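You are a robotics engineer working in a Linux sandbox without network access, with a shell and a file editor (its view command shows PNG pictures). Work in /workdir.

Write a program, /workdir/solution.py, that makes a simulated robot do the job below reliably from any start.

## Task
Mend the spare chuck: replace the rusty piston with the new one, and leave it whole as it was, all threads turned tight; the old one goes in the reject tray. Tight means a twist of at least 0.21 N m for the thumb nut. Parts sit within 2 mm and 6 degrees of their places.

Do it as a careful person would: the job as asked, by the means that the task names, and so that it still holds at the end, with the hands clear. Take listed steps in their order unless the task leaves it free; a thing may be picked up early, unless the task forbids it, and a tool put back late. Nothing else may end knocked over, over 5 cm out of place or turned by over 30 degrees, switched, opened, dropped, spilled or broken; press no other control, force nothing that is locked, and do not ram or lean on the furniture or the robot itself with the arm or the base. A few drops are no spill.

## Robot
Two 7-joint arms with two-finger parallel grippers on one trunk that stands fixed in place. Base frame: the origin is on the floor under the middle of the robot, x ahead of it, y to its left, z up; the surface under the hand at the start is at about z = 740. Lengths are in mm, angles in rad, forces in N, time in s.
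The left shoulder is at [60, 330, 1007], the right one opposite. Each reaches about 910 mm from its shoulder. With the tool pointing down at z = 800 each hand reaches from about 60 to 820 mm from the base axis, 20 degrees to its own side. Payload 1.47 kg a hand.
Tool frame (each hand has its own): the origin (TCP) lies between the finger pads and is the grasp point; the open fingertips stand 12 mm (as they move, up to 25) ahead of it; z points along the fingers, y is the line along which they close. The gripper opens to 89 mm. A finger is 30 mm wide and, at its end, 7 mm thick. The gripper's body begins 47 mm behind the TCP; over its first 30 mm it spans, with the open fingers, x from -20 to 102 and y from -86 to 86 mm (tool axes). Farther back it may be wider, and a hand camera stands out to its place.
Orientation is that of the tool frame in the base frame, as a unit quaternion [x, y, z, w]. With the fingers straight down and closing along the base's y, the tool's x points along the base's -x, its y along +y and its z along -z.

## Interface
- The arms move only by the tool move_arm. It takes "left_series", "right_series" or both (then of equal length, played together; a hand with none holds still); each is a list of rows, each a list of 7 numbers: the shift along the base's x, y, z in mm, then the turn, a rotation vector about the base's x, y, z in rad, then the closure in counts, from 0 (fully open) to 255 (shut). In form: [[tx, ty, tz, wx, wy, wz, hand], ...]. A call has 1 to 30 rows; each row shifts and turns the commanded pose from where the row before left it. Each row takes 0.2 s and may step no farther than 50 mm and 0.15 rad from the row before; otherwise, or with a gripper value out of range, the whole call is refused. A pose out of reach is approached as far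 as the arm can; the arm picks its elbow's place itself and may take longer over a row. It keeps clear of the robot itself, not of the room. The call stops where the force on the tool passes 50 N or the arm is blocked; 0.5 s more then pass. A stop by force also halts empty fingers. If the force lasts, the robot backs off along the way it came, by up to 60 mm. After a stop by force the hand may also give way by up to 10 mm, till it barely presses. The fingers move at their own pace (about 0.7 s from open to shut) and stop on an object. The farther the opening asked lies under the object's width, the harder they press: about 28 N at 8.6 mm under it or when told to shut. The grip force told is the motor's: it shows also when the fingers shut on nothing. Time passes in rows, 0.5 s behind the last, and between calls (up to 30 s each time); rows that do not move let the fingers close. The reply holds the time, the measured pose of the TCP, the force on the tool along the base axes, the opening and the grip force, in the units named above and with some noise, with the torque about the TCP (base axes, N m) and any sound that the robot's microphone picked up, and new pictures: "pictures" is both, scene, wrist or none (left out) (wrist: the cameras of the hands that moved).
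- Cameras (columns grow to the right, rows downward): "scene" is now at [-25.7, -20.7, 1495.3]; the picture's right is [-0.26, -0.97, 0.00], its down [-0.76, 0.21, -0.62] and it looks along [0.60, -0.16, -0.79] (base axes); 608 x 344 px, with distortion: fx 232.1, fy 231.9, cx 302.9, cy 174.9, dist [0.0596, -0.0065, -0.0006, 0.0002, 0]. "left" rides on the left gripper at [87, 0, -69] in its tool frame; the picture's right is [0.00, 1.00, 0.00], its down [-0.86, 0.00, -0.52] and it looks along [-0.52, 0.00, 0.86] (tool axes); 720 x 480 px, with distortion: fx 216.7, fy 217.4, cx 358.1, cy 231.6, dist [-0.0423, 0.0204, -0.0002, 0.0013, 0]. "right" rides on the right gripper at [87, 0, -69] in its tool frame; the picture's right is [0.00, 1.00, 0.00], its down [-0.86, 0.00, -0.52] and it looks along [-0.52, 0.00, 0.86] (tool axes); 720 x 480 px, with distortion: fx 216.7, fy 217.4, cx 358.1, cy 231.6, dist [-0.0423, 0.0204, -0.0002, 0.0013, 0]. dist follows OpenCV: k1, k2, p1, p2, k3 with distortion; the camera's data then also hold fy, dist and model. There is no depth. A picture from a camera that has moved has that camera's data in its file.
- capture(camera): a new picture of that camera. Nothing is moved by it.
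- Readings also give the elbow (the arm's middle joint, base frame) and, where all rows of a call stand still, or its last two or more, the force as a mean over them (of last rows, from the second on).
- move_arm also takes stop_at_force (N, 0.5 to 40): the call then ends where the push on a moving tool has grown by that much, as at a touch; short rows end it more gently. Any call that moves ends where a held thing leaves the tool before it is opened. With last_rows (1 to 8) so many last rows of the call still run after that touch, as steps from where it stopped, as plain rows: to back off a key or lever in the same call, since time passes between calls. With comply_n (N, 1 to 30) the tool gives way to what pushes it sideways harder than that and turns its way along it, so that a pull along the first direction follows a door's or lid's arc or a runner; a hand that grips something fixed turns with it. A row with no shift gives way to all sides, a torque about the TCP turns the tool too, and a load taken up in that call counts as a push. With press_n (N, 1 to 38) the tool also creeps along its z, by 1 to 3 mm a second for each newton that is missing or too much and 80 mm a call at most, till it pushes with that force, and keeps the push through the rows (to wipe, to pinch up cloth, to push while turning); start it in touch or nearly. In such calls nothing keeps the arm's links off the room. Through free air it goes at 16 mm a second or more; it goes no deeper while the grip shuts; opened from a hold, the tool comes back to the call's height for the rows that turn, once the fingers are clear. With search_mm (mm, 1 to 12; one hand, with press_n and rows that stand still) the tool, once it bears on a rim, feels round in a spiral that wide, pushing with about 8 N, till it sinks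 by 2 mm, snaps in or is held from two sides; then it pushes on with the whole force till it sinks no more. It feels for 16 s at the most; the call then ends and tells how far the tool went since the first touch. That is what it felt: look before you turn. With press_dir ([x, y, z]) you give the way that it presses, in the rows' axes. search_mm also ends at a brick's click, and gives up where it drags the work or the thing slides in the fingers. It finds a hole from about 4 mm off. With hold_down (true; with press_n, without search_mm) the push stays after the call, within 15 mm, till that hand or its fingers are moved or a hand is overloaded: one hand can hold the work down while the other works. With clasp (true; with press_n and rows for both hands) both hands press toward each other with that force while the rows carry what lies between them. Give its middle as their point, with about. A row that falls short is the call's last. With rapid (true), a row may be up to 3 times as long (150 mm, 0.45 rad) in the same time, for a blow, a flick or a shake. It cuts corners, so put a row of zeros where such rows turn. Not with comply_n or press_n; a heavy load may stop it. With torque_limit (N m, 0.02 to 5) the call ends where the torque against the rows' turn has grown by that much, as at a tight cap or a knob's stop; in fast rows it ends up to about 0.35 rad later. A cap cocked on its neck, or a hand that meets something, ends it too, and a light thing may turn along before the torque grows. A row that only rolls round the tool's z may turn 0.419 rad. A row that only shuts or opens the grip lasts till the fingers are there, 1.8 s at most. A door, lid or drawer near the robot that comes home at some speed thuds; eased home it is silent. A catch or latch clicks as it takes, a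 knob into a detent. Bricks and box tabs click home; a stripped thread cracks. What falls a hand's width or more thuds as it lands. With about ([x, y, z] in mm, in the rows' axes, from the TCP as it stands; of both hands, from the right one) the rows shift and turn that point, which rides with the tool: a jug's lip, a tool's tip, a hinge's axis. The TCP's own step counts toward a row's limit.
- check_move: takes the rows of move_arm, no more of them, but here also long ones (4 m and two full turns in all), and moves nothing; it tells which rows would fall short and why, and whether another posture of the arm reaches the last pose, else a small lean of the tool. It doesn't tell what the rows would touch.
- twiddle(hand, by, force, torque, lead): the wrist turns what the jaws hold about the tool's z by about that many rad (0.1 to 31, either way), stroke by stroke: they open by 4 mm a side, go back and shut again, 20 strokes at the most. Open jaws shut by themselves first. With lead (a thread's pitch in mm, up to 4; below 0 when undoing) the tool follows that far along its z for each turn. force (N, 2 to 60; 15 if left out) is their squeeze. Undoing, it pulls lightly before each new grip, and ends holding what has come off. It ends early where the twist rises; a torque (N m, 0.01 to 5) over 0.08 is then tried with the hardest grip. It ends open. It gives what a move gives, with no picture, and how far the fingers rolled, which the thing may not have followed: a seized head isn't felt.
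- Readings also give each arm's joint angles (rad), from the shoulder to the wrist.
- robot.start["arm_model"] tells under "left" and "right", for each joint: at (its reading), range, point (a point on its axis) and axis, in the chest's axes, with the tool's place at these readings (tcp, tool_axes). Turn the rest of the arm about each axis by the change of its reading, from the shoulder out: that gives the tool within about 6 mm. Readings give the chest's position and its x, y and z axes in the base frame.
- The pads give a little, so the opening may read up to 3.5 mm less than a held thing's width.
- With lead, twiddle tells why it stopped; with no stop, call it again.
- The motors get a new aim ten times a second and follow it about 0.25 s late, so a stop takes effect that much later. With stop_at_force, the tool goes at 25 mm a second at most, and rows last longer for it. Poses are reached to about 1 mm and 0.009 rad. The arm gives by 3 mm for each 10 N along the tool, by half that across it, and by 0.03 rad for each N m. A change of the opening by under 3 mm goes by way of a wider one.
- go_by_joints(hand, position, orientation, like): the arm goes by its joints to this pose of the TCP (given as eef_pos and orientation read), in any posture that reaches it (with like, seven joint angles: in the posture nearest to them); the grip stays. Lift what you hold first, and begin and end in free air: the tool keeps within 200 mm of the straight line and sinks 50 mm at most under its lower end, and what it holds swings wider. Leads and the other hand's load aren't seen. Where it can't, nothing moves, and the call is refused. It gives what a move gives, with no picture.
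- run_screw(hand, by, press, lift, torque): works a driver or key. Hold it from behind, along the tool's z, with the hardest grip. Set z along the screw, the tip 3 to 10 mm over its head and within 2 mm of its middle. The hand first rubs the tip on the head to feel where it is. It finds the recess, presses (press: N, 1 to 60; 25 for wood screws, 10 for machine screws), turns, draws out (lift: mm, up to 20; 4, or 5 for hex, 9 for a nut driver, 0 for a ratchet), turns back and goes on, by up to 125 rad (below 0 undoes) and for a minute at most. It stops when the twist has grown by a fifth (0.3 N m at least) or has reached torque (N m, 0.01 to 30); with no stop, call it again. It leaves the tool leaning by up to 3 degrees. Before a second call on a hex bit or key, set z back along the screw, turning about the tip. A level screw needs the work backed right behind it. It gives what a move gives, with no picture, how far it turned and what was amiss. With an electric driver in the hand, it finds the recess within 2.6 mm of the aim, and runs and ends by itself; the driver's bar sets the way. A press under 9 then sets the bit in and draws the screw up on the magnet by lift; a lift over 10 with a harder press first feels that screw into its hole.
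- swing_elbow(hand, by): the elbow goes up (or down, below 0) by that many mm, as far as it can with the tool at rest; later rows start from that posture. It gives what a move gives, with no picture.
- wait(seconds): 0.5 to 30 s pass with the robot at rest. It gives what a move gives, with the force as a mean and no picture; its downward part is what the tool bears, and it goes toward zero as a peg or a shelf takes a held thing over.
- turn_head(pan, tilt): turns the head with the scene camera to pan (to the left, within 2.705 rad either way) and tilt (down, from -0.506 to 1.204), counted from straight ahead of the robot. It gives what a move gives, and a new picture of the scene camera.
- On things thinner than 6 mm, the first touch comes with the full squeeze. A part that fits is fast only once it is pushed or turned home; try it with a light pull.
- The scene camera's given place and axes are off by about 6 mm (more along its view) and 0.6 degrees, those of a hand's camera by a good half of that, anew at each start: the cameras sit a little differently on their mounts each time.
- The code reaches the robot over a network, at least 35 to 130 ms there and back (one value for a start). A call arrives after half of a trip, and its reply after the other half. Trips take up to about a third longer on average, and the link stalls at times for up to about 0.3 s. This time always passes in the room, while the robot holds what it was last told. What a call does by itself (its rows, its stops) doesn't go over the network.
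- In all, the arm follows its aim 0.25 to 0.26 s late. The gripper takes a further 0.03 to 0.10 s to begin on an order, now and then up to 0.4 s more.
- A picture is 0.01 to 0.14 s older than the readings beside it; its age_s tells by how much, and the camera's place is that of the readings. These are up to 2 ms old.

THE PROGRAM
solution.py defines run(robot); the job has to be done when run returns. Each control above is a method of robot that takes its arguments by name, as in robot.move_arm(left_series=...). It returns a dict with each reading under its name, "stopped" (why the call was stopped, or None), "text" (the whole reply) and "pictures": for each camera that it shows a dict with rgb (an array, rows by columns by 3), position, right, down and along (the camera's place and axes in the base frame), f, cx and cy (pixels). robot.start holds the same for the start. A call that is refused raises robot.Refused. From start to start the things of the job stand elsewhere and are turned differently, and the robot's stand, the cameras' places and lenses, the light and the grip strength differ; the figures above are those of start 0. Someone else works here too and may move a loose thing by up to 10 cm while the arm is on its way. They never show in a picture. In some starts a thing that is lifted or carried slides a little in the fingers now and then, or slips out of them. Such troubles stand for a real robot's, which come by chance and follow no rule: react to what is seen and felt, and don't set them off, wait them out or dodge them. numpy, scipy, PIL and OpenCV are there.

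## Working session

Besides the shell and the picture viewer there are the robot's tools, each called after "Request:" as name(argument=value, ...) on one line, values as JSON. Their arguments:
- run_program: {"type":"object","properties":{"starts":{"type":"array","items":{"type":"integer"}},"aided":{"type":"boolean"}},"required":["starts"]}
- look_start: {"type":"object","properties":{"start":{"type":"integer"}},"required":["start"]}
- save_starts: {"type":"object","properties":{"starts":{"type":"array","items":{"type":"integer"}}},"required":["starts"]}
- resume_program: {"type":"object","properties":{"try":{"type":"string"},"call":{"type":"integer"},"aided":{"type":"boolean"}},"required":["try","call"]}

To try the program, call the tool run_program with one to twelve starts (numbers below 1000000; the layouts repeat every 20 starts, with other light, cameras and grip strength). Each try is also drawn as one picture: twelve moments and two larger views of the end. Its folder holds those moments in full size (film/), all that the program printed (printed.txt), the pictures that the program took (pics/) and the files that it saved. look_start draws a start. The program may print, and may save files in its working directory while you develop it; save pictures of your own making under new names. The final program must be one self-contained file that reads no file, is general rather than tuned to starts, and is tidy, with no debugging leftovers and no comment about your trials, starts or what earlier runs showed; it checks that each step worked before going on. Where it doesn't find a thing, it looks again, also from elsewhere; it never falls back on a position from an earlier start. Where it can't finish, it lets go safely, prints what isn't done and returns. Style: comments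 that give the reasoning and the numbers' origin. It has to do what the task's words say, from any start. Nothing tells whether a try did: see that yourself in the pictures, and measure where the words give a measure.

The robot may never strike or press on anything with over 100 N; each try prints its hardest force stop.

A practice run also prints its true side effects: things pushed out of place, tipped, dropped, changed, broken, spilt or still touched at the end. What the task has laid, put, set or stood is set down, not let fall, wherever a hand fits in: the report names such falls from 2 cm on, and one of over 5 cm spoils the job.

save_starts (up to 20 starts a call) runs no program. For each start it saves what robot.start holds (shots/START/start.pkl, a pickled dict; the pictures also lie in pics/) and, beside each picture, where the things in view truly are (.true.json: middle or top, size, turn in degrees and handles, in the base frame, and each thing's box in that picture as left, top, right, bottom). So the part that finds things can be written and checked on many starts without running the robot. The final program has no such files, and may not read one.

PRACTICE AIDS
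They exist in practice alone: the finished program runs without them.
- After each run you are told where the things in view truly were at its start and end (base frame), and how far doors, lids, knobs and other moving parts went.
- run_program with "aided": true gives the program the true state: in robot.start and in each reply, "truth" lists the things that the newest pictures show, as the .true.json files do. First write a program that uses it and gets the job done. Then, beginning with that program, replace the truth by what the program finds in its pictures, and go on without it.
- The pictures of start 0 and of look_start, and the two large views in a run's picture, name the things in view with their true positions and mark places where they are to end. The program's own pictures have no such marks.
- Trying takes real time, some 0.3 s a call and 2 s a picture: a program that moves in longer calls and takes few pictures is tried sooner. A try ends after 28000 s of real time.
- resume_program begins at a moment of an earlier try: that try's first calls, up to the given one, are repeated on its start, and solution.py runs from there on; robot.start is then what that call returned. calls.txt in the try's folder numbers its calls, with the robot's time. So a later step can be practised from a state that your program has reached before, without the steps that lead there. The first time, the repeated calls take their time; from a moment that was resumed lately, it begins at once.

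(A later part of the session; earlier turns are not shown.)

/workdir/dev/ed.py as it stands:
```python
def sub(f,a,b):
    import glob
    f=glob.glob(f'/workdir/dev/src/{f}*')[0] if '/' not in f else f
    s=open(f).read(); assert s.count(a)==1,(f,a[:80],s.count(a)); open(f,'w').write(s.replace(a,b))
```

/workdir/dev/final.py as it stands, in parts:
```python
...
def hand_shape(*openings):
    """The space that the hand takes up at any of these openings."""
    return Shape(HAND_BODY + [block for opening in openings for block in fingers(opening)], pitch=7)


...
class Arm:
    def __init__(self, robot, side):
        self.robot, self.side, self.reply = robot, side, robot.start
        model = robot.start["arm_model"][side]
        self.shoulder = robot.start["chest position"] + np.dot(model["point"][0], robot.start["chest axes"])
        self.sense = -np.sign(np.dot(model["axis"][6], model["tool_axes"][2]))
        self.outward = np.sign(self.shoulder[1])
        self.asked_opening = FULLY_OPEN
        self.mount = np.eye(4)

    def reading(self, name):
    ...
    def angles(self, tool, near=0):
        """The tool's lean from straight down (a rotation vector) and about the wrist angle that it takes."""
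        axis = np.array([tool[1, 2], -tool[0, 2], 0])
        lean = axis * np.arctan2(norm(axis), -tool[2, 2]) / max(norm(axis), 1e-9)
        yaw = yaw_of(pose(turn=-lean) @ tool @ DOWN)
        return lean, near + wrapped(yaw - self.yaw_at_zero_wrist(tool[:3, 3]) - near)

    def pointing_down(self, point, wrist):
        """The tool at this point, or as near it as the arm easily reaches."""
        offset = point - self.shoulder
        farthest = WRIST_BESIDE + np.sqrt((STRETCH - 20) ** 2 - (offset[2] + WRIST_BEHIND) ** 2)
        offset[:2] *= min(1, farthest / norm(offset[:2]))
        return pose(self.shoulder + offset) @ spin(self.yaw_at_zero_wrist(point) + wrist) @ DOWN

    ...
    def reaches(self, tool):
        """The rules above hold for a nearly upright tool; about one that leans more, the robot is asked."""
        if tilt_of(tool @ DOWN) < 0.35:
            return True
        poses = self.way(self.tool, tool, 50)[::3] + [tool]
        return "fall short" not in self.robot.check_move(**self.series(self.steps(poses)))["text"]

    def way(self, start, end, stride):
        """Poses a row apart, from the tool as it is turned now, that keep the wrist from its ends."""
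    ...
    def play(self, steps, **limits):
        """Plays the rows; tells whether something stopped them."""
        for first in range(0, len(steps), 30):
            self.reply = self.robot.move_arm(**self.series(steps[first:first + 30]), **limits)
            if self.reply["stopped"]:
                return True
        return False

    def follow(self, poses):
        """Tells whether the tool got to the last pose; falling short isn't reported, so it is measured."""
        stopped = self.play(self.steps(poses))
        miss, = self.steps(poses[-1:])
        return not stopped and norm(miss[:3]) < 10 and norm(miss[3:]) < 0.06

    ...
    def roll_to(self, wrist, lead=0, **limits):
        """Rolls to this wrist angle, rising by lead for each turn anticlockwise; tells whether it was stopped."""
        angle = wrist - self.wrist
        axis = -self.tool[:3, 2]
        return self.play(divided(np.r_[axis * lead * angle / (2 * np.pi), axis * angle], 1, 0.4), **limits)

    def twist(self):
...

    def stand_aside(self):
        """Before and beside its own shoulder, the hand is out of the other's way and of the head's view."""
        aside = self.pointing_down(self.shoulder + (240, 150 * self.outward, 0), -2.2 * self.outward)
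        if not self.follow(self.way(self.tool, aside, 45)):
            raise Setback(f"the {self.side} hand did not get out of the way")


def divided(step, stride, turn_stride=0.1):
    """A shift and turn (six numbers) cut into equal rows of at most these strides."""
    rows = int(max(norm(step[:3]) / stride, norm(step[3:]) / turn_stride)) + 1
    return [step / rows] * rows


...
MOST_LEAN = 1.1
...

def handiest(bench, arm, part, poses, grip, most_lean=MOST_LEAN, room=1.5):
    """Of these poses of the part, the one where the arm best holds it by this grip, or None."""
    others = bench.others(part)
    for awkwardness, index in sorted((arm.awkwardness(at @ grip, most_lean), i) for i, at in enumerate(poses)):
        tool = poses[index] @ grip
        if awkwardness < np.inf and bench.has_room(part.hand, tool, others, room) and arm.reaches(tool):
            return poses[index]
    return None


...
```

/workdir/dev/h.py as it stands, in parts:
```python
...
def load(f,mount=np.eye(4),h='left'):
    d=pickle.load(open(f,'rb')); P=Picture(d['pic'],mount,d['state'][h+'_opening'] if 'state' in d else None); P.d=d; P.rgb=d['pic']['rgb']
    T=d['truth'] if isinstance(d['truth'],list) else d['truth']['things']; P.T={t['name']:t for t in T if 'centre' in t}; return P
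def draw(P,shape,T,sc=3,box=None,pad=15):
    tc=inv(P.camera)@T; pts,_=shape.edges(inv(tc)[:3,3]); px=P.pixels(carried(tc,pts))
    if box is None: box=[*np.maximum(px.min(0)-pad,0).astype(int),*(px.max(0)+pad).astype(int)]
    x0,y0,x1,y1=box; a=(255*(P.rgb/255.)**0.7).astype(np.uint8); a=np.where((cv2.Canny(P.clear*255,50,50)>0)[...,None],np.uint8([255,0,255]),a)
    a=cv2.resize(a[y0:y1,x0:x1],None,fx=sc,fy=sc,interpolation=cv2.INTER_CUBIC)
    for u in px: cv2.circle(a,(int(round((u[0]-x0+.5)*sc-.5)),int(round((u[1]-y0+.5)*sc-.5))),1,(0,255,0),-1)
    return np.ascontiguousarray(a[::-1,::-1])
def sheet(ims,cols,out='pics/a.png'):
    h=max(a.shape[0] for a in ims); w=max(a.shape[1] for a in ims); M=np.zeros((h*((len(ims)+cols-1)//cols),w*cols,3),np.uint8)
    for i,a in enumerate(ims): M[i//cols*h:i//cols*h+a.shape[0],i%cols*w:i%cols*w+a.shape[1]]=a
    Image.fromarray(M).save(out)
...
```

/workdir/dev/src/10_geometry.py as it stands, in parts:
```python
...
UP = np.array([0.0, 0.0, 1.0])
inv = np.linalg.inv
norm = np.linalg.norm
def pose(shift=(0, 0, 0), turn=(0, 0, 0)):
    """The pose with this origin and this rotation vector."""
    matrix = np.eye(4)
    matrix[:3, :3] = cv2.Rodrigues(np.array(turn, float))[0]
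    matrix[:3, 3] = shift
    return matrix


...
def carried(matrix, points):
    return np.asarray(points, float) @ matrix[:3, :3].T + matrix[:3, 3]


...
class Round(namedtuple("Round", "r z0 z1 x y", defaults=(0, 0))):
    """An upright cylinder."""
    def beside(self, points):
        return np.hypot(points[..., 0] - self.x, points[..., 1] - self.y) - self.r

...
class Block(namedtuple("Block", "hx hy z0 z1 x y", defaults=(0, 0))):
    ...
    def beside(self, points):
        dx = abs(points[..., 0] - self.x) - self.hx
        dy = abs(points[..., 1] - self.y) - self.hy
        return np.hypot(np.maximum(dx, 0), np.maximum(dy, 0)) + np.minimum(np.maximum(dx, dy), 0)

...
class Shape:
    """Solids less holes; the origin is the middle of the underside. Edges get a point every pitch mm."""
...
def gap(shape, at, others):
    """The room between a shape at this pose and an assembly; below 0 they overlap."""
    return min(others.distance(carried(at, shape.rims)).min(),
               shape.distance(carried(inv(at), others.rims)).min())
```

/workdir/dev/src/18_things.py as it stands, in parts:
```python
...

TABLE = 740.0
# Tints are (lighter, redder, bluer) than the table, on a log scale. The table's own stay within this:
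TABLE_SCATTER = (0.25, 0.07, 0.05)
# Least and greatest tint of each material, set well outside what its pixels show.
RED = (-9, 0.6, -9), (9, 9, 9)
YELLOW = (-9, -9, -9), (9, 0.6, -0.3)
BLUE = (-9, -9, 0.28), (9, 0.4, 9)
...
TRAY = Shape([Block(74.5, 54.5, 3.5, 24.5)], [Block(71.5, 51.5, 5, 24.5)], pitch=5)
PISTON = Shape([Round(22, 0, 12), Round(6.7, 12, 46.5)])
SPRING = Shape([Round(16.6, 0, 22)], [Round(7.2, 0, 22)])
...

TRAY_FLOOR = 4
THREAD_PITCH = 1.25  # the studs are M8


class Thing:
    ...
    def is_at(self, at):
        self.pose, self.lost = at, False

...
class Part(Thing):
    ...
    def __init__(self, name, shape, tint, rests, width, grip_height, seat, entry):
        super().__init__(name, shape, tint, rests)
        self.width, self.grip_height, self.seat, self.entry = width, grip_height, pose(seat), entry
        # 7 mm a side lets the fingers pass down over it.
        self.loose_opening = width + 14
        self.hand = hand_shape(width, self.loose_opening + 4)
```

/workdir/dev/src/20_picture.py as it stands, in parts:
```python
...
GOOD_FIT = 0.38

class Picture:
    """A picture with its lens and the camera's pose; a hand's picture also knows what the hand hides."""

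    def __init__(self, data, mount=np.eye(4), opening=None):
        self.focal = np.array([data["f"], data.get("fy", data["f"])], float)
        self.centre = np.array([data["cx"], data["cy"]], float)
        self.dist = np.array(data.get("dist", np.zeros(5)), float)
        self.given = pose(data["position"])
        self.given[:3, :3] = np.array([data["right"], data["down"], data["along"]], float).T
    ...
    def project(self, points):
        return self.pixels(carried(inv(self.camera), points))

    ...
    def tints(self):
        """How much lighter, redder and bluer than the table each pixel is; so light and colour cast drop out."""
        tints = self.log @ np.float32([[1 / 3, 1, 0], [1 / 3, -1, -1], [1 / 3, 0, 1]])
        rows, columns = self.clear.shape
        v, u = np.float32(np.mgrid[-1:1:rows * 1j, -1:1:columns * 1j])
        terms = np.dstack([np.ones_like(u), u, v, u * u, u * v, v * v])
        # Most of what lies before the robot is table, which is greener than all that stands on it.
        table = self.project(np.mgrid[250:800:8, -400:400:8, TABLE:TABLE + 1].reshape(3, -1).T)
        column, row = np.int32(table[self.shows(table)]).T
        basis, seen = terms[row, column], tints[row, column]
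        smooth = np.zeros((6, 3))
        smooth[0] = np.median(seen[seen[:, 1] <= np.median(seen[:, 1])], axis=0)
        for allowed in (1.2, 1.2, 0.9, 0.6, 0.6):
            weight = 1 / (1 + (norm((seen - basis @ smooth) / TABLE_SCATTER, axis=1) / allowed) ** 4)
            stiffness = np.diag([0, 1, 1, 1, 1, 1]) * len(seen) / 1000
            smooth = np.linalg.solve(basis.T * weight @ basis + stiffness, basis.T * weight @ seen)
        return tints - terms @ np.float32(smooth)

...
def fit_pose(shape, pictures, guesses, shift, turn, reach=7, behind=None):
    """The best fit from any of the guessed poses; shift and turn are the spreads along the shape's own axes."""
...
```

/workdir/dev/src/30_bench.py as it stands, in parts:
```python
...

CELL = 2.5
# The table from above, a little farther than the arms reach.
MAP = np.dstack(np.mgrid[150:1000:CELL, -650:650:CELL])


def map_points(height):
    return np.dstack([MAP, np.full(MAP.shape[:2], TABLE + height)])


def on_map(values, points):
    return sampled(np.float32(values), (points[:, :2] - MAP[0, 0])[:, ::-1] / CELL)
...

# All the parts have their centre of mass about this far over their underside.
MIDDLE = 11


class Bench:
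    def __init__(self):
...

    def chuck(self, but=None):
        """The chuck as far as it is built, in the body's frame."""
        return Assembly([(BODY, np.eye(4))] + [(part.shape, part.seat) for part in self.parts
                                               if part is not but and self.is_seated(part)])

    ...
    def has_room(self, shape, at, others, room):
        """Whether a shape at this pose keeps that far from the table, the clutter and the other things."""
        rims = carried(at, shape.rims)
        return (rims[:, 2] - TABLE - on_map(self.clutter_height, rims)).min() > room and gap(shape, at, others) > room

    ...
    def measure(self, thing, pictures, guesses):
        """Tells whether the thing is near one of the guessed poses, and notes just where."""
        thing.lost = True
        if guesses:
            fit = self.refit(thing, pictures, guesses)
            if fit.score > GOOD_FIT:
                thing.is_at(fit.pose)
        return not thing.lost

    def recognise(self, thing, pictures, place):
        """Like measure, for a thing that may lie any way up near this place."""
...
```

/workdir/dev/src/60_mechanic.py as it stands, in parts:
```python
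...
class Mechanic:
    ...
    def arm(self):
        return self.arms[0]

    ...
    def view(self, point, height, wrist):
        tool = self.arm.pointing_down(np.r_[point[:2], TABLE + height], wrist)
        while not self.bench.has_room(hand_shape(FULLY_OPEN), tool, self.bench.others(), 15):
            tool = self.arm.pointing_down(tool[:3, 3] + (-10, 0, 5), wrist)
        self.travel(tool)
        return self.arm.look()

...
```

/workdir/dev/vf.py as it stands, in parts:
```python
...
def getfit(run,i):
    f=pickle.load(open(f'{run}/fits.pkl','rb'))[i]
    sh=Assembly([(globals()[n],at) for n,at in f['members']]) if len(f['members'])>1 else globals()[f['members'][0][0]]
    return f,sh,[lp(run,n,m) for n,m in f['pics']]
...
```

View /workdir/pics/a.png

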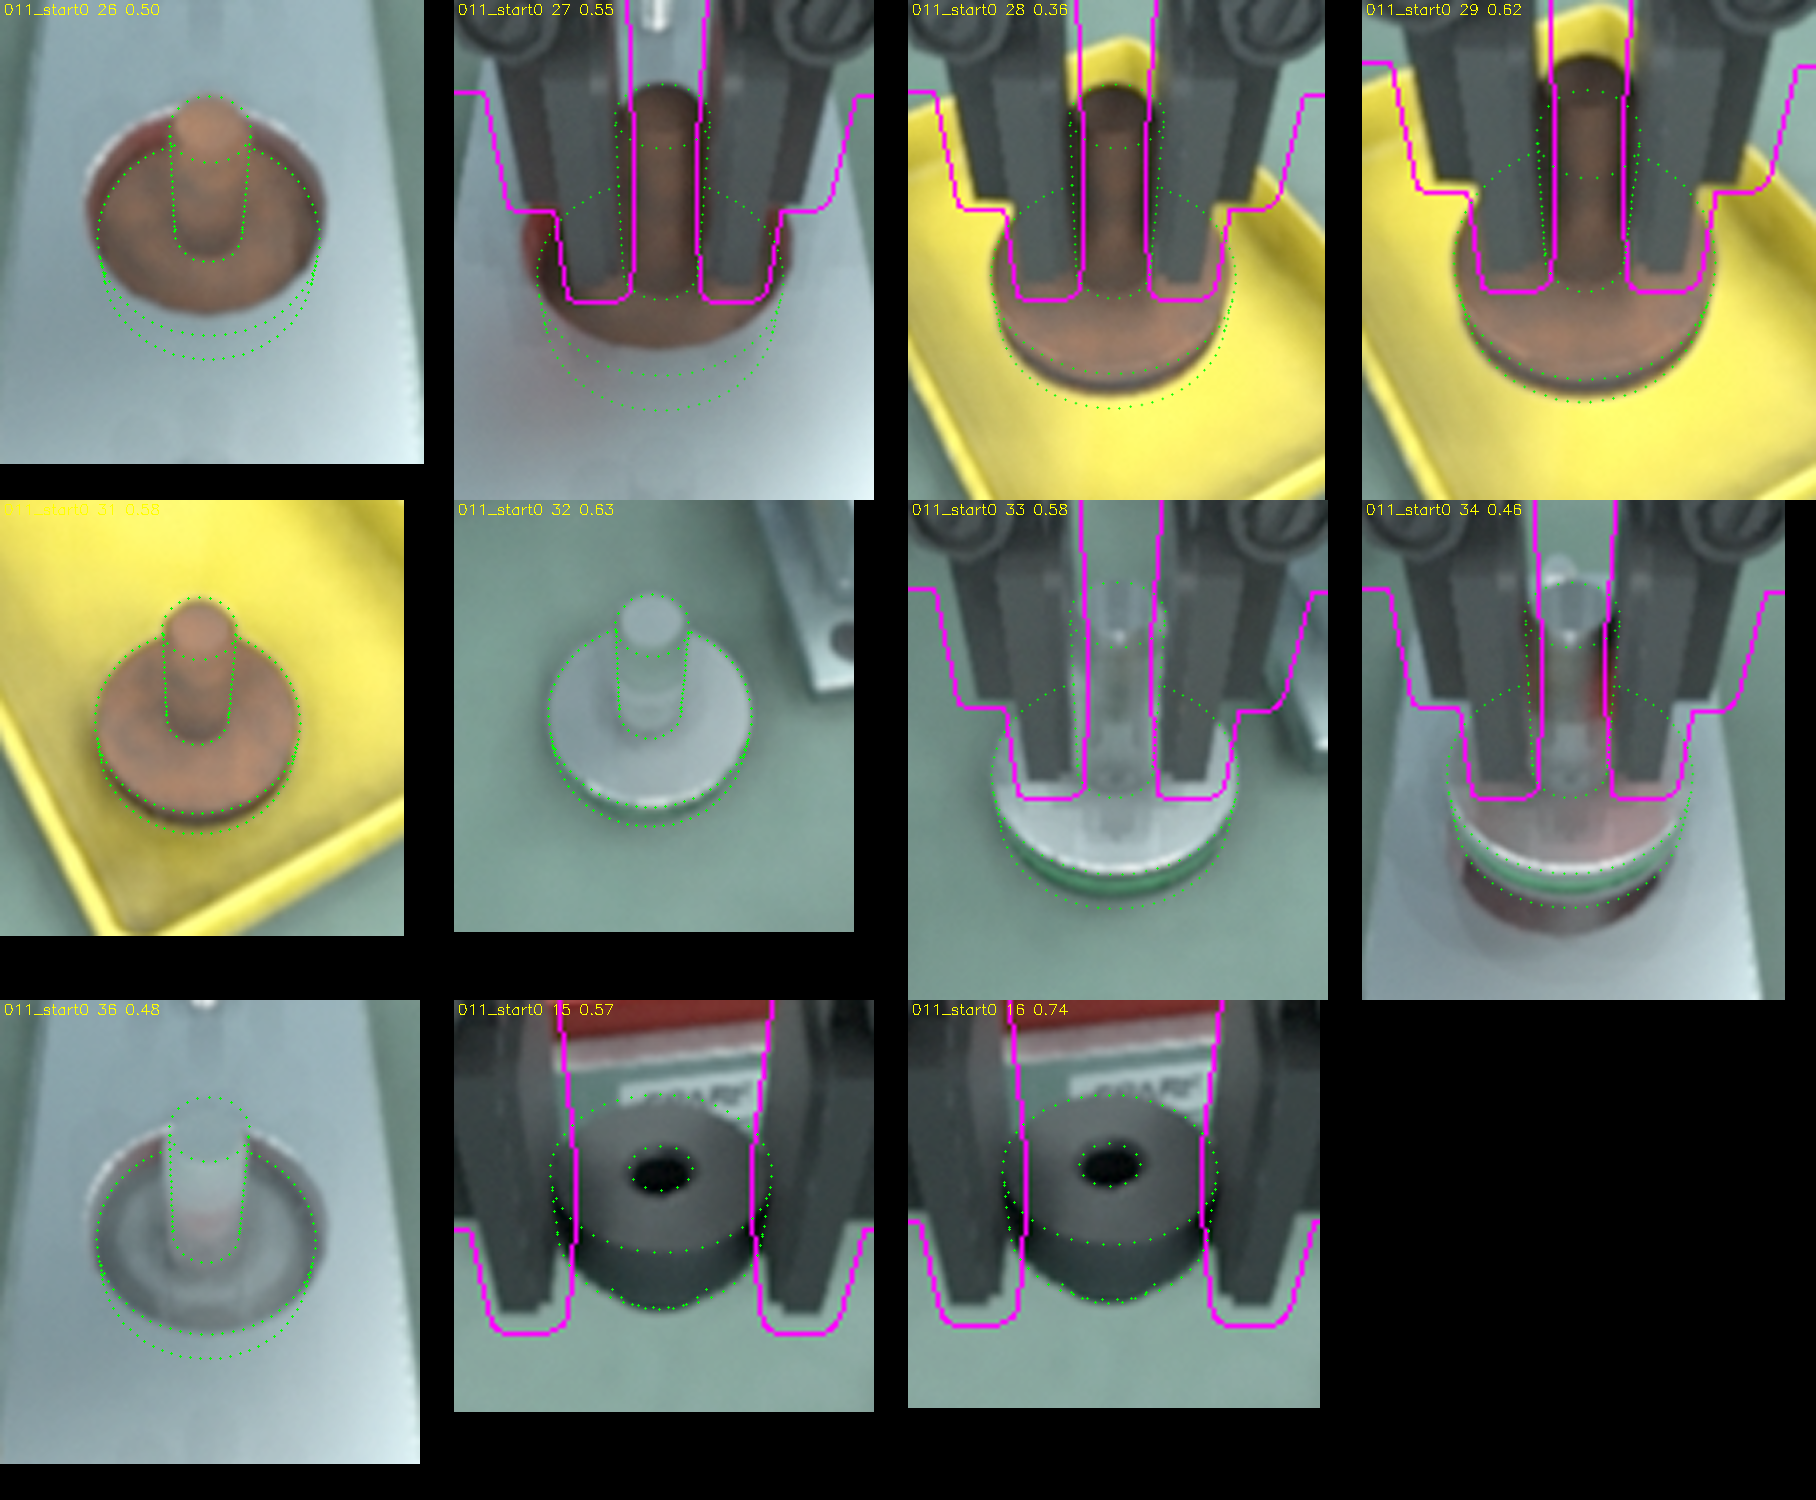

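```bash
cd /workdir && cat > dev/t20.py <<'EOF'
import sys; sys.argv=['x']
src=open('dev/vf.py').read().split("if __name__")[0]; exec(src)
M=pickle.load(open('dev/mounts.pkl','rb')); print(type(M), list(M)[:20]); k=list(M)[0]; print(M[k])
P=load('runs/009_start1/snap_h00.pkl'); print(P.d.keys(), P.T.get('new piston'))
print([k for k in P.d['state']][:30])
EOF
python3 dev/t20.py; cat dev/t8.py | head -30
```

```text
<class 'dict'> [0, 1, 2, 3, 4, 5, 6, 7, 8, 9, 11, 13, 14]
[ 3.67  1.22  8.4   0.01  0.   -0.  ]
dict_keys(['pic', 'state', 'truth']) {'name': 'new piston', 'centre': [696.0, 161.0, 839.0], 'size': [44.0, 44.0, 47.0], 'yaw': 148.0, 'tilt': 0, 'foot_top_z': [815.0, 862.0]}
['stopped', 'text', 'time', 'left_eef_pos', 'left_orientation', 'left_wrist_force', 'left_moment', 'left_opening', 'left_grip_force', 'left_joint angles', 'left_elbow', 'right_eef_pos', 'right_orientation', 'right_wrist_force', 'right_moment', 'right_opening', 'right_grip_force', 'right_joint angles', 'right_elbow', "left joints allow a turn about the tool's z of", 'chest position', 'chest axes', 'head pan, tilt', 'truth']
exec(open('dev/h.py').read())
M=pickle.load(open('dev/mounts.pkl','rb'))
for s in (1,2,3,4,5,6,7,8,9,11,13,14):
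    T=truth(s); b=Bench(); t=time.time(); x=M[s]
    pics=[load(f'runs/009_start{s}/snap_{n}.pkl',pose(x[:3],x[3:6])) for n in ('over','cal0','cal1','cal2','cal3')]
    b.place_whole_chuck(pose(x[6:9])@spin(np.pi/2))
    print(s,end=' ')
    for th in (b.tray,b.new):
      for ps in (pics[:1],pics[1:]):
        pl=b.sightings(th,ps); fs=[fit_pose(th.shape,ps,[p],(5,5,0),(0,0,.05),behind=b.others(th)) for p in pl]
        print(pl[0][:2,3]-T[th.name][:2],(fs[0].pose[:2,3]-T[th.name][:2]).round(1),[round(f.score,2) for f in fs[:4]],end=' | ')
      th.is_at(fs[0].pose)
    print()
```

```bash
cd /workdir && cat > dev/t20.py <<'EOF'
import sys; sys.argv=['x']
src=open('dev/vf.py').read().split("if __name__")[0]; exec(src)
M=pickle.load(open('dev/mounts.pkl','rb'))
D=[]
for s in (2,3,4,6,7,8,9,11,14):
    x=M[s]
    for n in ('pv00','pv10','h00','h11'):
        try: P=load(f'runs/009_start{s}/snap_{n}.pkl',pose(x[:3],x[3:6]))
        except FileNotFoundError: continue
        t=P.T.get('new piston')
        if t: D.append((f'{s}{n}',P,pose((*t['centre'][:2],t['foot_top_z'][0]))))
for i in (28,31,32,33,34):
    f,sh,Ps=getfit('runs/011_start0',i); D.append((f'r{i}',Ps[0],f['guess']))
pickle.dump([(n,at) for n,_,at in D],open('/tmp/x.pkl','wb'))
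def ev(sh,verbose=False):
    sc=[];off=[]
    for n,P,at in D:
        f=fit_pose(sh,[P],[at],(1.5,1.5,0),(0,0,0),3); sc.append(f.score)
        d=(f.pose-at)[:2,3]; v=(at[:3,3]-P.camera[:3,3])[:2]; v/=norm(v); off.append((d@v,np.cross(v,d)))
    off=np.array(off)
    if verbose: print(np.array(sc))
    return round(np.mean(sc),3),round(np.min(sc),2),off.mean(0),off.std(0)
print(len(D),ev(PISTON,True))
def mk(p): return Shape([Round(p[0]-3,0,p[1]),Round(p[0],p[1],p[2]),Round(p[3],p[2],p[4])])
p=np.array([22,3,12,6.7,46.5]); best=ev(mk(p))[0]
for step in (1,.5,.25):
  for rep in range(2):
    for i,k in enumerate((.4,1,.6,.4,.6)):
        for sg in (1,-1):
            q=p.copy(); q[i]+=sg*step*k; r=ev(mk(q))
            if r[0]>best: best=r[0]; p=q; print(p,r); break
ev(mk(p),True)
EOF
time python3 -W ignore dev/t20.py
```

```text
[0.76 0.75 0.71 0.57 0.74 0.78 0.51 0.53 0.72 0.74 0.5  0.56 0.72 0.21 0.5  0.67 0.7  0.5  0.5  0.68 0.72 0.49 0.55 0.72 0.76 0.67 0.57 0.64 0.66 0.53 0.53
 0.75 0.71 0.69 0.6  0.36 0.59 0.64 0.57 0.48]
40 (np.float64(0.615), np.float64(0.21), array([ 0.01, -0.07]), array([0.55, 0.61]))
[22.   2.  12.   6.7 46.5] (np.float64(0.666), np.float64(0.21), array([-0.23, -0.13]), array([0.56, 0.61]))
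[22.2  2.  12.   6.7 46.5] (np.float64(0.671), np.float64(0.21), array([-0.11, -0.15]), array([0.61, 0.6 ]))
[22.2  2.5 12.   6.7 46.5] (np.float64(0.677), np.float64(0.21), array([-0.18, -0.16]), array([0.59, 0.6 ]))
[22.2  2.5 11.7  6.7 46.5] (np.float64(0.681), np.float64(0.21), array([-0.06, -0.15]), array([0.58, 0.6 ]))
[22.2   2.25 11.7   6.7  46.5 ] (np.float64(0.682), np.float64(0.21), array([-0.04, -0.16]), array([0.59, 0.6 ]))
[22.2   2.25 11.55  6.7  46.5 ] (np.float64(0.683), np.float64(0.21), array([ 0.01, -0.15]), array([0.58, 0.61]))
[22.2   2.25 11.55  6.6  46.5 ] (np.float64(0.686), np.float64(0.18), array([ 0.01, -0.17]), array([0.58, 0.61]))
[0.76 0.77 0.71 0.65 0.76 0.76 0.71 0.71 0.74 0.75 0.75 0.7  0.71 0.18 0.76 0.67 0.69 0.7  0.6  0.67 0.73 0.72 0.66 0.73 0.77 0.75 0.66 0.65 0.69 0.67 0.65
 0.75 0.74 0.72 0.69 0.39 0.63 0.65 0.76 0.63]
real	0m16.837s
user	0m16.557s
sys	0m0.254s
```

```bash
cd /workdir && cat > dev/t21.py <<'EOF'
exec(open('dev/t20.py').read().split("print(len(D)")[0])
sh=Shape([Round(19.5,0,2.3),Round(22.2,2.3,11.6),Round(6.6,11.6,46.5)])
ims=[]
for n,P,at in [D[13],D[12],D[35],D[36],D[38],D[39]]:
    f=fit_pose(sh,[P],[at],(1.5,1.5,0),(0,0,0),3); print(n,f.score,(f.pose-at)[:3,3]); ims.append(draw(P,sh,f.pose,7))
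sheet(ims,3)
EOF
python3 -W ignore dev/t21.py
```

```text
6pv10 0.19593479869855968 [1.28 0.93 0.  ]
6pv00 0.7081769111712203 [-0.04 -0.02  0.  ]
r28 0.39733050768613676 [ 0.31 -0.07  0.  ]
r31 0.633231930203696 [-0.52  1.69 -0.  ]
r33 0.7664219936690778 [-0.54  0.7   0.  ]
r34 0.6315756204136803 [ 0.5  -0.33 -0.  ]
```

View /workdir/pics/a.png

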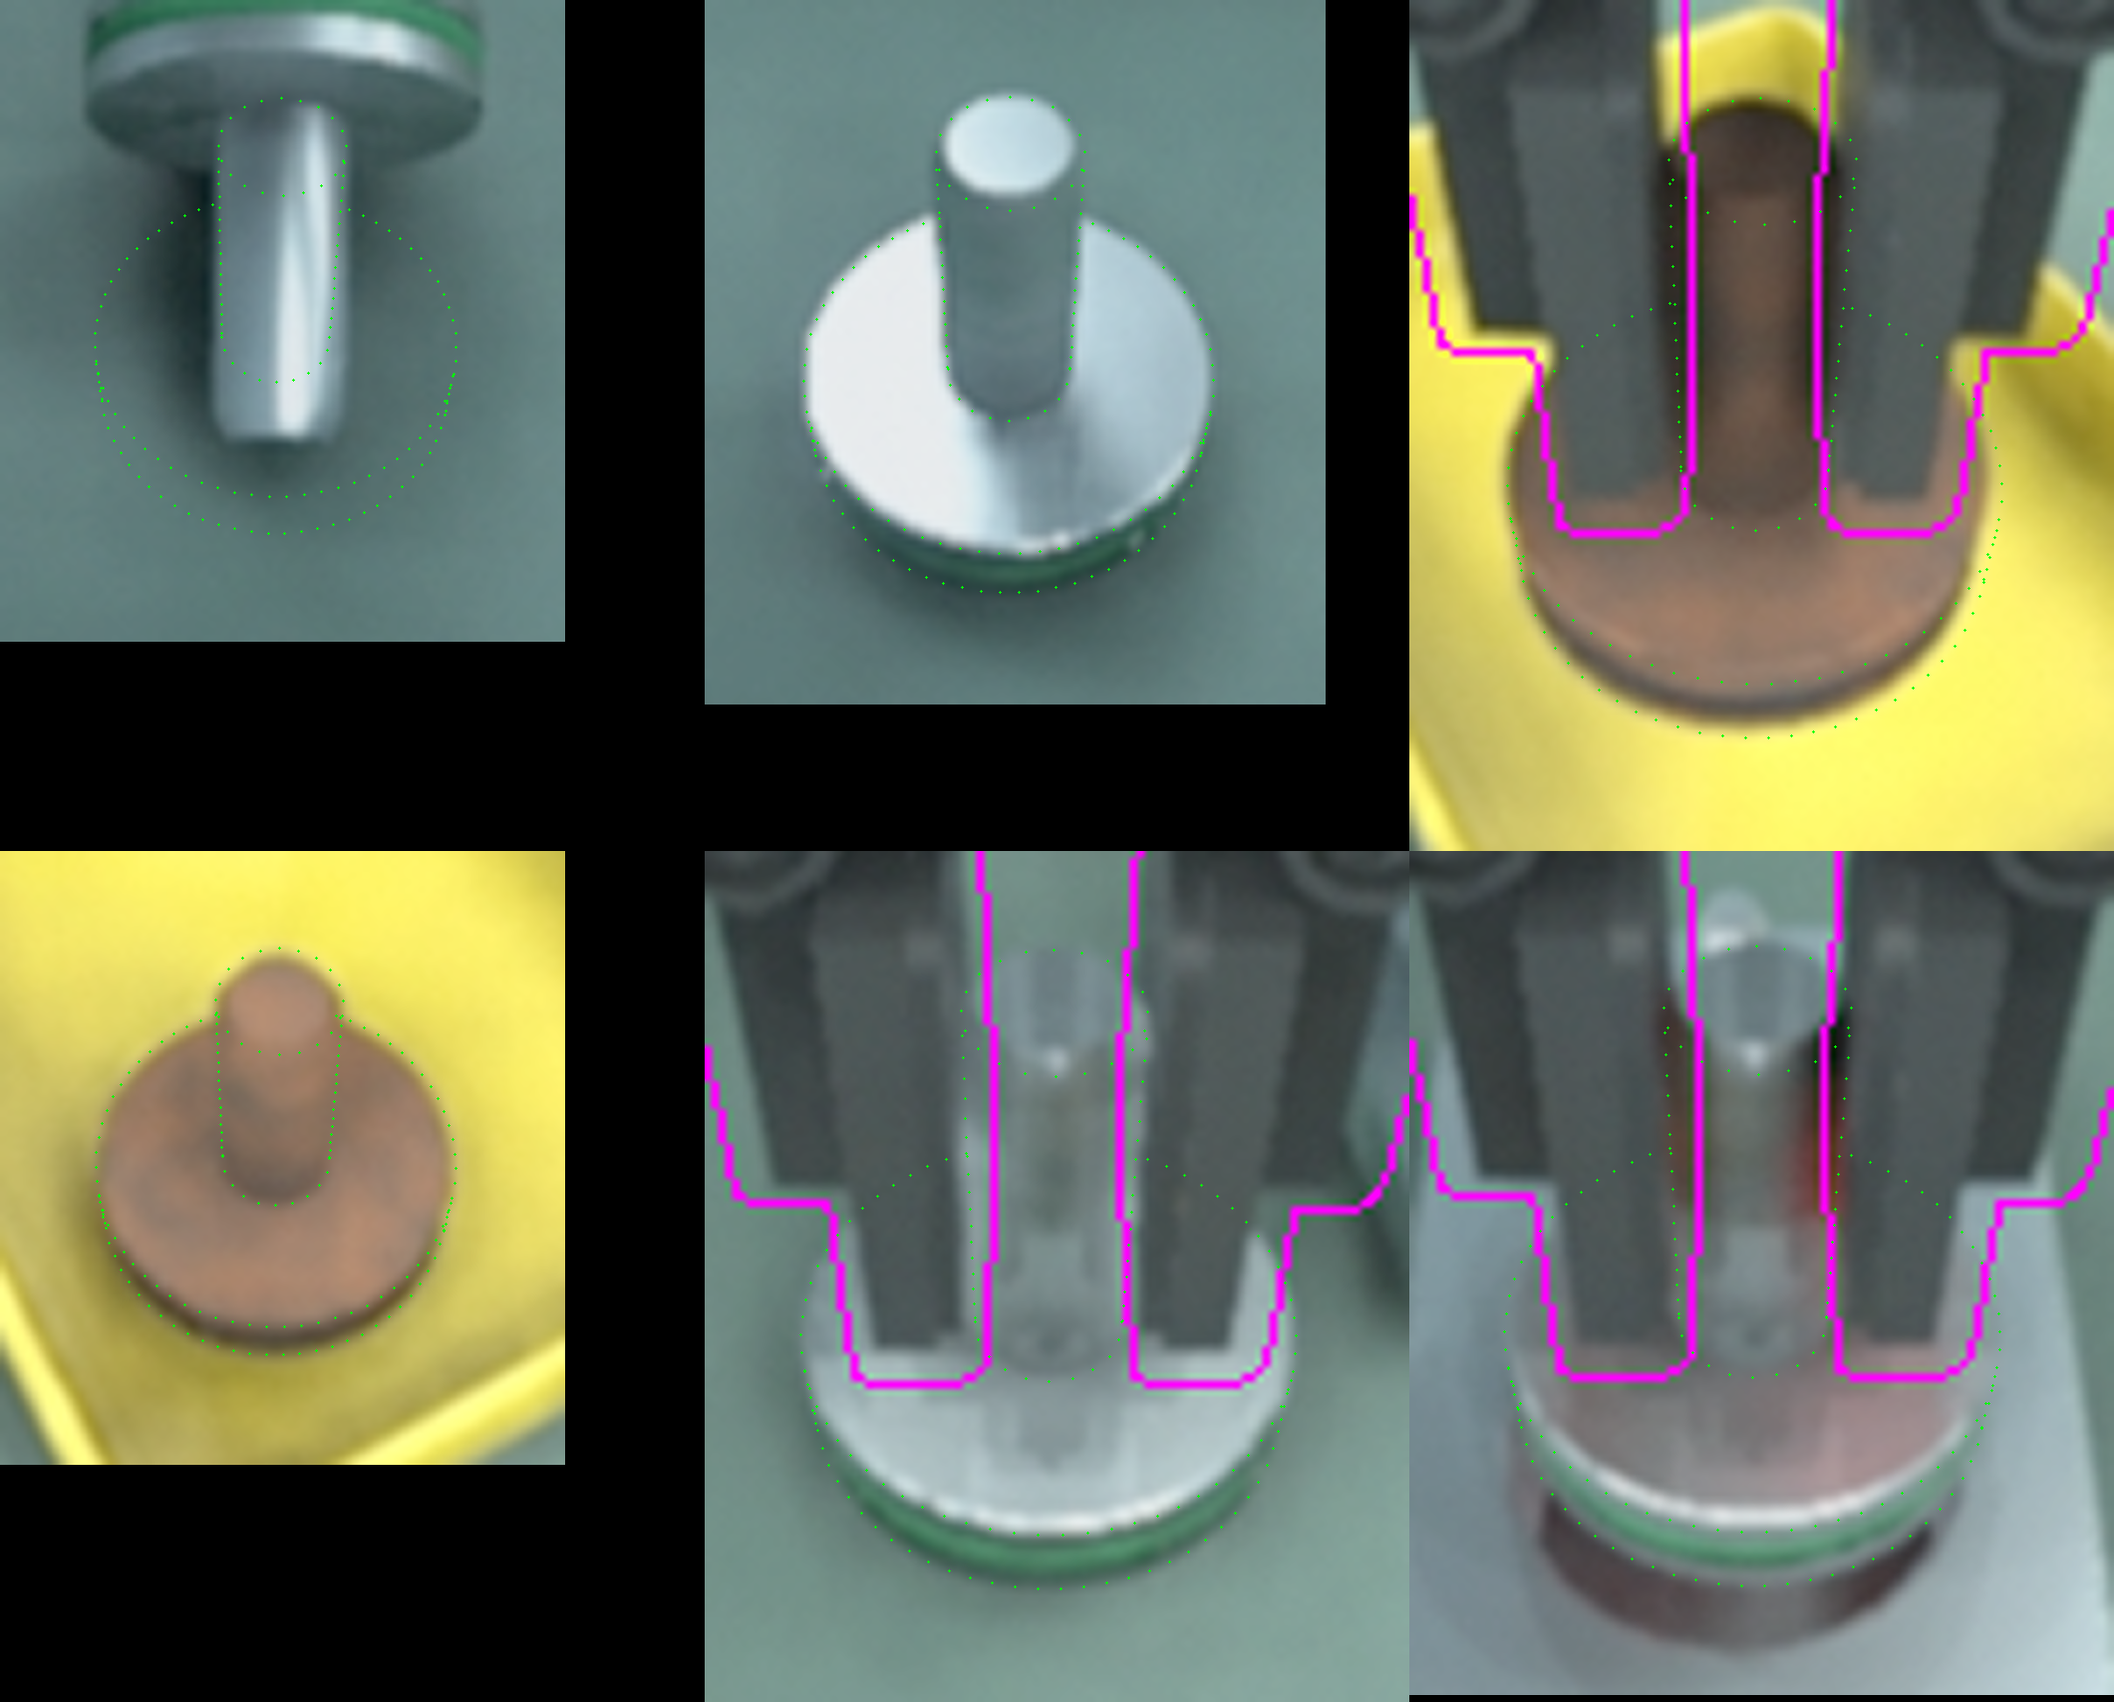

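```bash
cd /workdir && cat > /tmp/e1.py <<'EOF'
import sys; sys.path.insert(0,'dev')
from ed import sub
sub('18',"PISTON = Shape([Round(22, 0, 12), Round(6.7, 12, 46.5)])","PISTON = Shape([Round(19.5, 0, 2.5), Round(22.2, 2.5, 11.6), Round(6.6, 11.6, 46.5)])")
sub('18',"TRAY_FLOOR = 4\n","TRAY_FLOOR = 4\nMIDDLE = 11  # all the parts have their centre of mass about this far over their underside\n")
sub('30','''# All the parts have their centre of mass about this far over their underside.
MIDDLE = 11


''','')
sub('30','''CELL = 2.5
# The table from above, a little farther than the arms reach.
MAP = np.dstack(np.mgrid[150:1000:CELL, -650:650:CELL])


def map_points(height):
    return np.dstack([MAP, np.full(MAP.shape[:2], TABLE + height)])


''','')
sub('18','''TABLE = 740.0
''','''TABLE = 740.0
# The table from above, in cells, about as far as the arms reach.
CELL = 2.5
MAP = np.dstack(np.mgrid[200:950:CELL, -560:560:CELL])

''')
sub('20','''class Picture:''','''def map_points(height):
    return np.dstack([MAP, np.full(MAP.shape[:2], TABLE + height)])


class Picture:''')
sub('20',"self.project(np.mgrid[250:800:8, -400:400:8, TABLE:TABLE + 1].reshape(3, -1).T)","self.project(map_points(0)[::3, ::3])")
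EOF
python3 /tmp/e1.py; ls dev; cat dev/t9.py 2>/dev/null | head -30
```

```text
build.sh
dbg.py
ed.py
final.py
h.py
lib0.py
lib1.py
mont.py
mounts.pkl
src
t1.py
t10.py
t2.py
t20.py
t21.py
t3.py
t4.py
t5.py
t6.py
t7.py
t8.py
t9.py
v0.py
vf.py
exec(open('dev/h.py').read())
M=pickle.load(open('dev/mounts.pkl','rb')); ims=[]
for s in (4,8):
    T=truth(s); x=M[s]
    for n in ('over','cal1','cal2','cal3'):
        P=load(f'runs/009_start{s}/snap_{n}.pkl',pose(x[:3],x[3:6]))
        a=draw(P,TRAY,pose((*T['reject tray'][:2],740))@spin(np.pi/2),3); ims.append(a[:500,:700])
sheet(ims,3)
```

```bash
cd /workdir && cat dev/t7.py; time python3 -W ignore dev/t7.py 2>&1 | cut -c1-170; time python3 -W ignore dev/t8.py | cut -c1-260
```

```text
exec(open('dev/t2.py').read().split("if __name__")[0])
TABLE=740
def tints(P):
    h,w=P.clear.shape
    v,u=np.mgrid[:h,:w].astype(np.float32); u=u/w*2-1; v=v/h*2-1
    terms=np.stack([u**i*v**j for i in range(4) for j in range(4-i)],-1)
    f=P.log@np.float32([[1/3,1,0],[1/3,-1,-1],[1/3,0,1]])
    px=np.stack(np.mgrid[3:w:6,3:h:6],-1).reshape(-1,2)
    X=P.on_plane(px,TABLE)
    k=(abs(X[:,0]-500)<300)&(abs(X[:,1])<450)&P.shows(px)
    A,b=terms[px[k,1],px[k,0]].astype(float),f[px[k,1],px[k,0]]
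    # start from the greener half
    ref=np.median(b[b[:,1]<np.median(b[:,1])],0)
    c=np.zeros((A.shape[1],3)); c[0]=ref
    for s in (2,2,1.5,1,1):
        wt=1/(1+(norm((b-A@c)/(0.15,0.04,0.03),axis=1)/s)**4)
        c=np.linalg.solve(A.T*wt@A+np.diag([0]+[2]*9),A.T*wt@b)
    return f-terms@c.astype(np.float32)
if __name__=='__main__':
    ims=[]
    Ps=[load(f'runs/009_start{s}/snap_over.pkl') for s in (4,6,8)]+[load('runs/009_start4/snap_cal0.pkl'),load('runs/009_start11/snap_cal2.pkl')]
    d=pickle.load(open('shots/6/start.pkl','rb')); Ps.append(Picture(d['pictures']['scene']))
    for P in Ps:
        t=time.time(); T=tints(P); print(time.time()-t)
        odd=norm(T/(0.25,0.07,0.05),axis=2)
        ims+= [P.rgb, np.repeat((np.clip(odd,0,2)*127*P.clear).astype(np.uint8)[...,None],3,2)]
    sheet([cv2.resize(a,None,fx=.7,fy=.7,interpolation=cv2.INTER_AREA) for a in ims],4)
Traceback (most recent call last):
  File "/workdir/dev/t7.py", line 21, in <module>
    Ps=[load(f'runs/009_start{s}/snap_over.pkl') for s in (4,6,8)]+[load('runs/009_start4/snap_cal0.pkl'),load('runs/009_start11/snap_cal2.pkl')]
        ~~~~^^^^^^^^^^^^^^^^^^^^^^^^^^^^^^^^^^^^
  File "<string>", line 6, in load
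  File "<string>", line 201, in __init__
  File "<string>", line 208, in set_mount
NameError: name 'CAMERA_ON_TOOL' is not defined
1 [ 5.  -7.5] [-0.2  0.2] [0.75] | [-2.5  7.5] [0.  3.2] [0.51] | [-2.5  3. ] [0.8 0.5] [0.71, 0.14, 0.31, 0.13] | [-2.5  0.5] [-1.3 -0. ] [0.38, 0.09, 0.07, 0.11] | 
2 [ 2.5 -7.5] [-1.1 -0.9] [0.75] | [-2.5  5. ] [-0.8  0.6] [0.54] | [-1.5  1. ] [-1.9  0. ] [0.6, 0.23, 0.22, 0.16] | [-1.5  1. ] [-1.8  0.4] [0.67, 0.1, 0.08, 0.1] | 
3 [ 2.5 -7.5] [-0.6 -0.6] [0.72] | [-2.5  2.5] [-0.1 -1.1] [0.54] | [-1.   0.5] [-0.1 -0.7] [0.79, 0.23, 0.27, 0.19] | [1.5 0.5] [ 0.  -0.6] [0.64, 0.17, 0.07, 0.08] | 
4 [ 5.  -7.5] [ 1.4 -0.4] [0.69] | [-2.5  2.5] [-1.2 -0.5] [0.53] | [1.5 3. ] [1.6 0. ] [0.82, 0.24, 0.32, 0.13] | [4. 3.] [0.6 0. ] [0.64, 0.09, 0.09, 0.09] | 
5 [  2.5 -10. ] [-0.5 -1.2] [0.65, 0.16] | [0.  7.5] [0.9 4.8] [0.46] | [-3. -3.] [-1.1 -0.6] [0.68, 0.2, 0.21, 0.11] | [-0.5 -0.5] [ 0.6 -0.4] [0.42, 0.08, 0.07, 0.07] | 
6 [  2.5 -10. ] [ 0.1 -1.6] [0.67] | [-5.  5.] [-2.2  1.2] [0.38] | [-1.5  2. ] [ 0.7 -0.1] [0.68, 0.26, 0.15, 0.12] | [-1.5  2. ] [-0.2  0.3] [0.7, 0.06, 0.08, 0.1] | 
7 [  2.5 -10. ] [-1.4 -1.2] [0.6, 0.18] | [-2.5  7.5] [-0.2  4.1] [0.52] | [-6.  -2.5] [-2.7 -2.1] [0.64, 0.23, 0.18, 0.19] | [-1.  -2.5] [-1.1 -1.1] [0.45, 0.18, 0.15, 0.1] | 
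8 [ 5.  -7.5] [ 0.3 -0.6] [0.72] | [-2.5  5. ] [-0.7  2.8] [0.48] | [-2.5  0. ] [0.9 1.4] [0.72, 0.17, 0.14, 0.1] | [0. 0.] [0.2 0.6] [0.63, 0.12, 0.06, 0.08] | 
9 [ 2.5 -5. ] [-0.5  0.9] [0.74] | [0.  7.5] [0.1 4.2] [0.48] | [-3.5  2. ] [-0.9  2.5] [0.66, 0.33, 0.11, 0.14] | [-1.  -0.5] [-0.   0.3] [0.5, 0.12, 0.09, 0.1] | 
11 [ 2.5 -7.5] [-2.1  0.2] [0.58] | [-2.5  7.5] [0.4 3.9] [0.45] | [-4. -2.] [-2.1 -0.9] [0.59, 0.18, 0.26, 0.18] | [ 1. -2.] [ 1.9 -2. ] [0.42, 0.12, 0.0, 0.0] | 
13 [ 2.5 -7.5] [-0.8  0.1] [0.73] | [-2.5  5. ] [-0.2  0.5] [0.5] | [-3.5  0. ] [-1.2  0.4] [0.74, 0.3, 0.15, 0.21] | [-1.  0.] [-0.7  0.2] [0.58, 0.13, 0.22, 0.1] | 
14 [ 2.5 -7.5] [-1.4 -0.2] [0.67] | [-2.5  5. ] [0.  2.4] [0.58] | [-2.5  1. ] [-1.1 -0.3] [0.65, 0.19, 0.24, 0.33] | [-220.    73.5] [-217.6   75.1] [0.09, 0.12, 0.09, 0.11] | 
real	0m0.472s
user	0m0.524s
sys	0m0.081s

real	0m28.143s
user	0m28.039s
sys	0m0.354s
```

```bash
cd /workdir && cat > /tmp/e2.py <<'EOF'
import sys; sys.path.insert(0,'dev')
from ed import sub
# arm
sub('40','''        """Rolls to this wrist angle, rising by lead for each turn anticlockwise; tells whether it was stopped."""
        angle = wrist - self.wrist
        axis = -self.tool[:3, 2]
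        return self.play(divided(np.r_[axis * lead * angle / (2 * np.pi), axis * angle], 1, 0.4), **limits)
''','''        """Rolls the upright tool to this wrist angle, rising by lead for each turn anticlockwise; gives the turns."""
        angle, before = wrist - self.wrist, self.angles(self.tool, self.wrist)[1]
        self.play(divided(np.r_[UP * lead * angle / (2 * np.pi), UP * angle], 1, 0.4), **limits)
        return abs(self.angles(self.tool, self.wrist)[1] - before) / (2 * np.pi)
''')
sub('40','''    def stand_aside(self):
        """Before and beside its own shoulder, the hand is out of the other's way and of the head's view."""
        aside = self.pointing_down(self.shoulder + (240, 150 * self.outward, 0), -2.2 * self.outward)
        if not self.follow(self.way(self.tool, aside, 45)):
''','''    def stand_aside(self):
        """Before and beside its own shoulder, the hand is out of the other's way and of the head's view."""
        aside = self.pointing_down(self.shoulder + (240, 150 * self.outward, 0), self.camera_near)
        if not self.follow(self.way(self.tool, aside, 45)):
''')
sub('40','''        self.outward = np.sign(self.shoulder[1])
''','''        self.outward = np.sign(self.shoulder[1])
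        # At this wrist angle the camera is on the robot's side of the hand and looks ahead.
        self.camera_near = -2.45 * self.outward
''')
# grasp
sub('50','''    others = bench.others(part)
    for awkwardness, index in sorted((arm.awkwardness(at @ grip, most_lean), i) for i, at in enumerate(poses)):
        tool = poses[index] @ grip
        if awkwardness < np.inf and bench.has_room(part.hand, tool, others, room) and arm.reaches(tool):
            return poses[index]
    return None
''','''    def drawback(at):
        """The first pose's place is the preferred one, and fingers that met something try another way round."""
        blocked = sum(abs(at[:3, 1] @ across) > 0.9 for across in part.blocked_ways)
        return arm.awkwardness(at @ grip, most_lean) + norm((at - poses[0])[:2, 3]) / 50 + blocked
    others = bench.others(part)
    for at in sorted(poses, key=drawback):
        if drawback(at) < np.inf and bench.has_room(part.hand, at @ grip, others, 1.5) and arm.reaches(at @ grip):
            return at
    return None
''')
sub('50',"most_lean=MOST_LEAN, room=1.5):","most_lean=MOST_LEAN):")
sub('18','''        self.hand = hand_shape(width, self.loose_opening + 4)
''','''        self.hand = hand_shape(width, self.loose_opening + 4)
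        self.blocked_ways = []
''')
# bench
sub('30','''    def chuck(self, but=None):''','''    def is_in_tray(self, part):
        middle = carried(inv(self.tray.pose) @ part.pose, (0, 0, MIDDLE))
        return TRAY.holes[0].beside(middle) < -15 and middle[2] < TRAY.height

    def chuck(self, but=None):''')
sub('30','''        if fit.score > GOOD_FIT:
            thing.is_at(fit.pose)
        return not thing.lost

''' + "\n",'''        # A good fit inside something else is that other thing's.
        if fit.score > GOOD_FIT and gap(thing.shape, fit.pose, self.others(thing)) > -4:
            thing.is_at(fit.pose)
        return not thing.lost

''' + "\n")
EOF
python3 /tmp/e2.py; tail -8 dev/src/30_bench.py
```

```text
            x, y, z = fit.pose[:3, 3]
            fit = self.refit(thing, pictures, [pose((x, y, TABLE if z < TABLE + 2.5 else z)) @ spin(yaw_of(fit.pose))])
        # A good fit inside something else is that other thing's.
        if fit.score > GOOD_FIT and gap(thing.shape, fit.pose, self.others(thing)) > -4:
            thing.is_at(fit.pose)
        return not thing.lost
```

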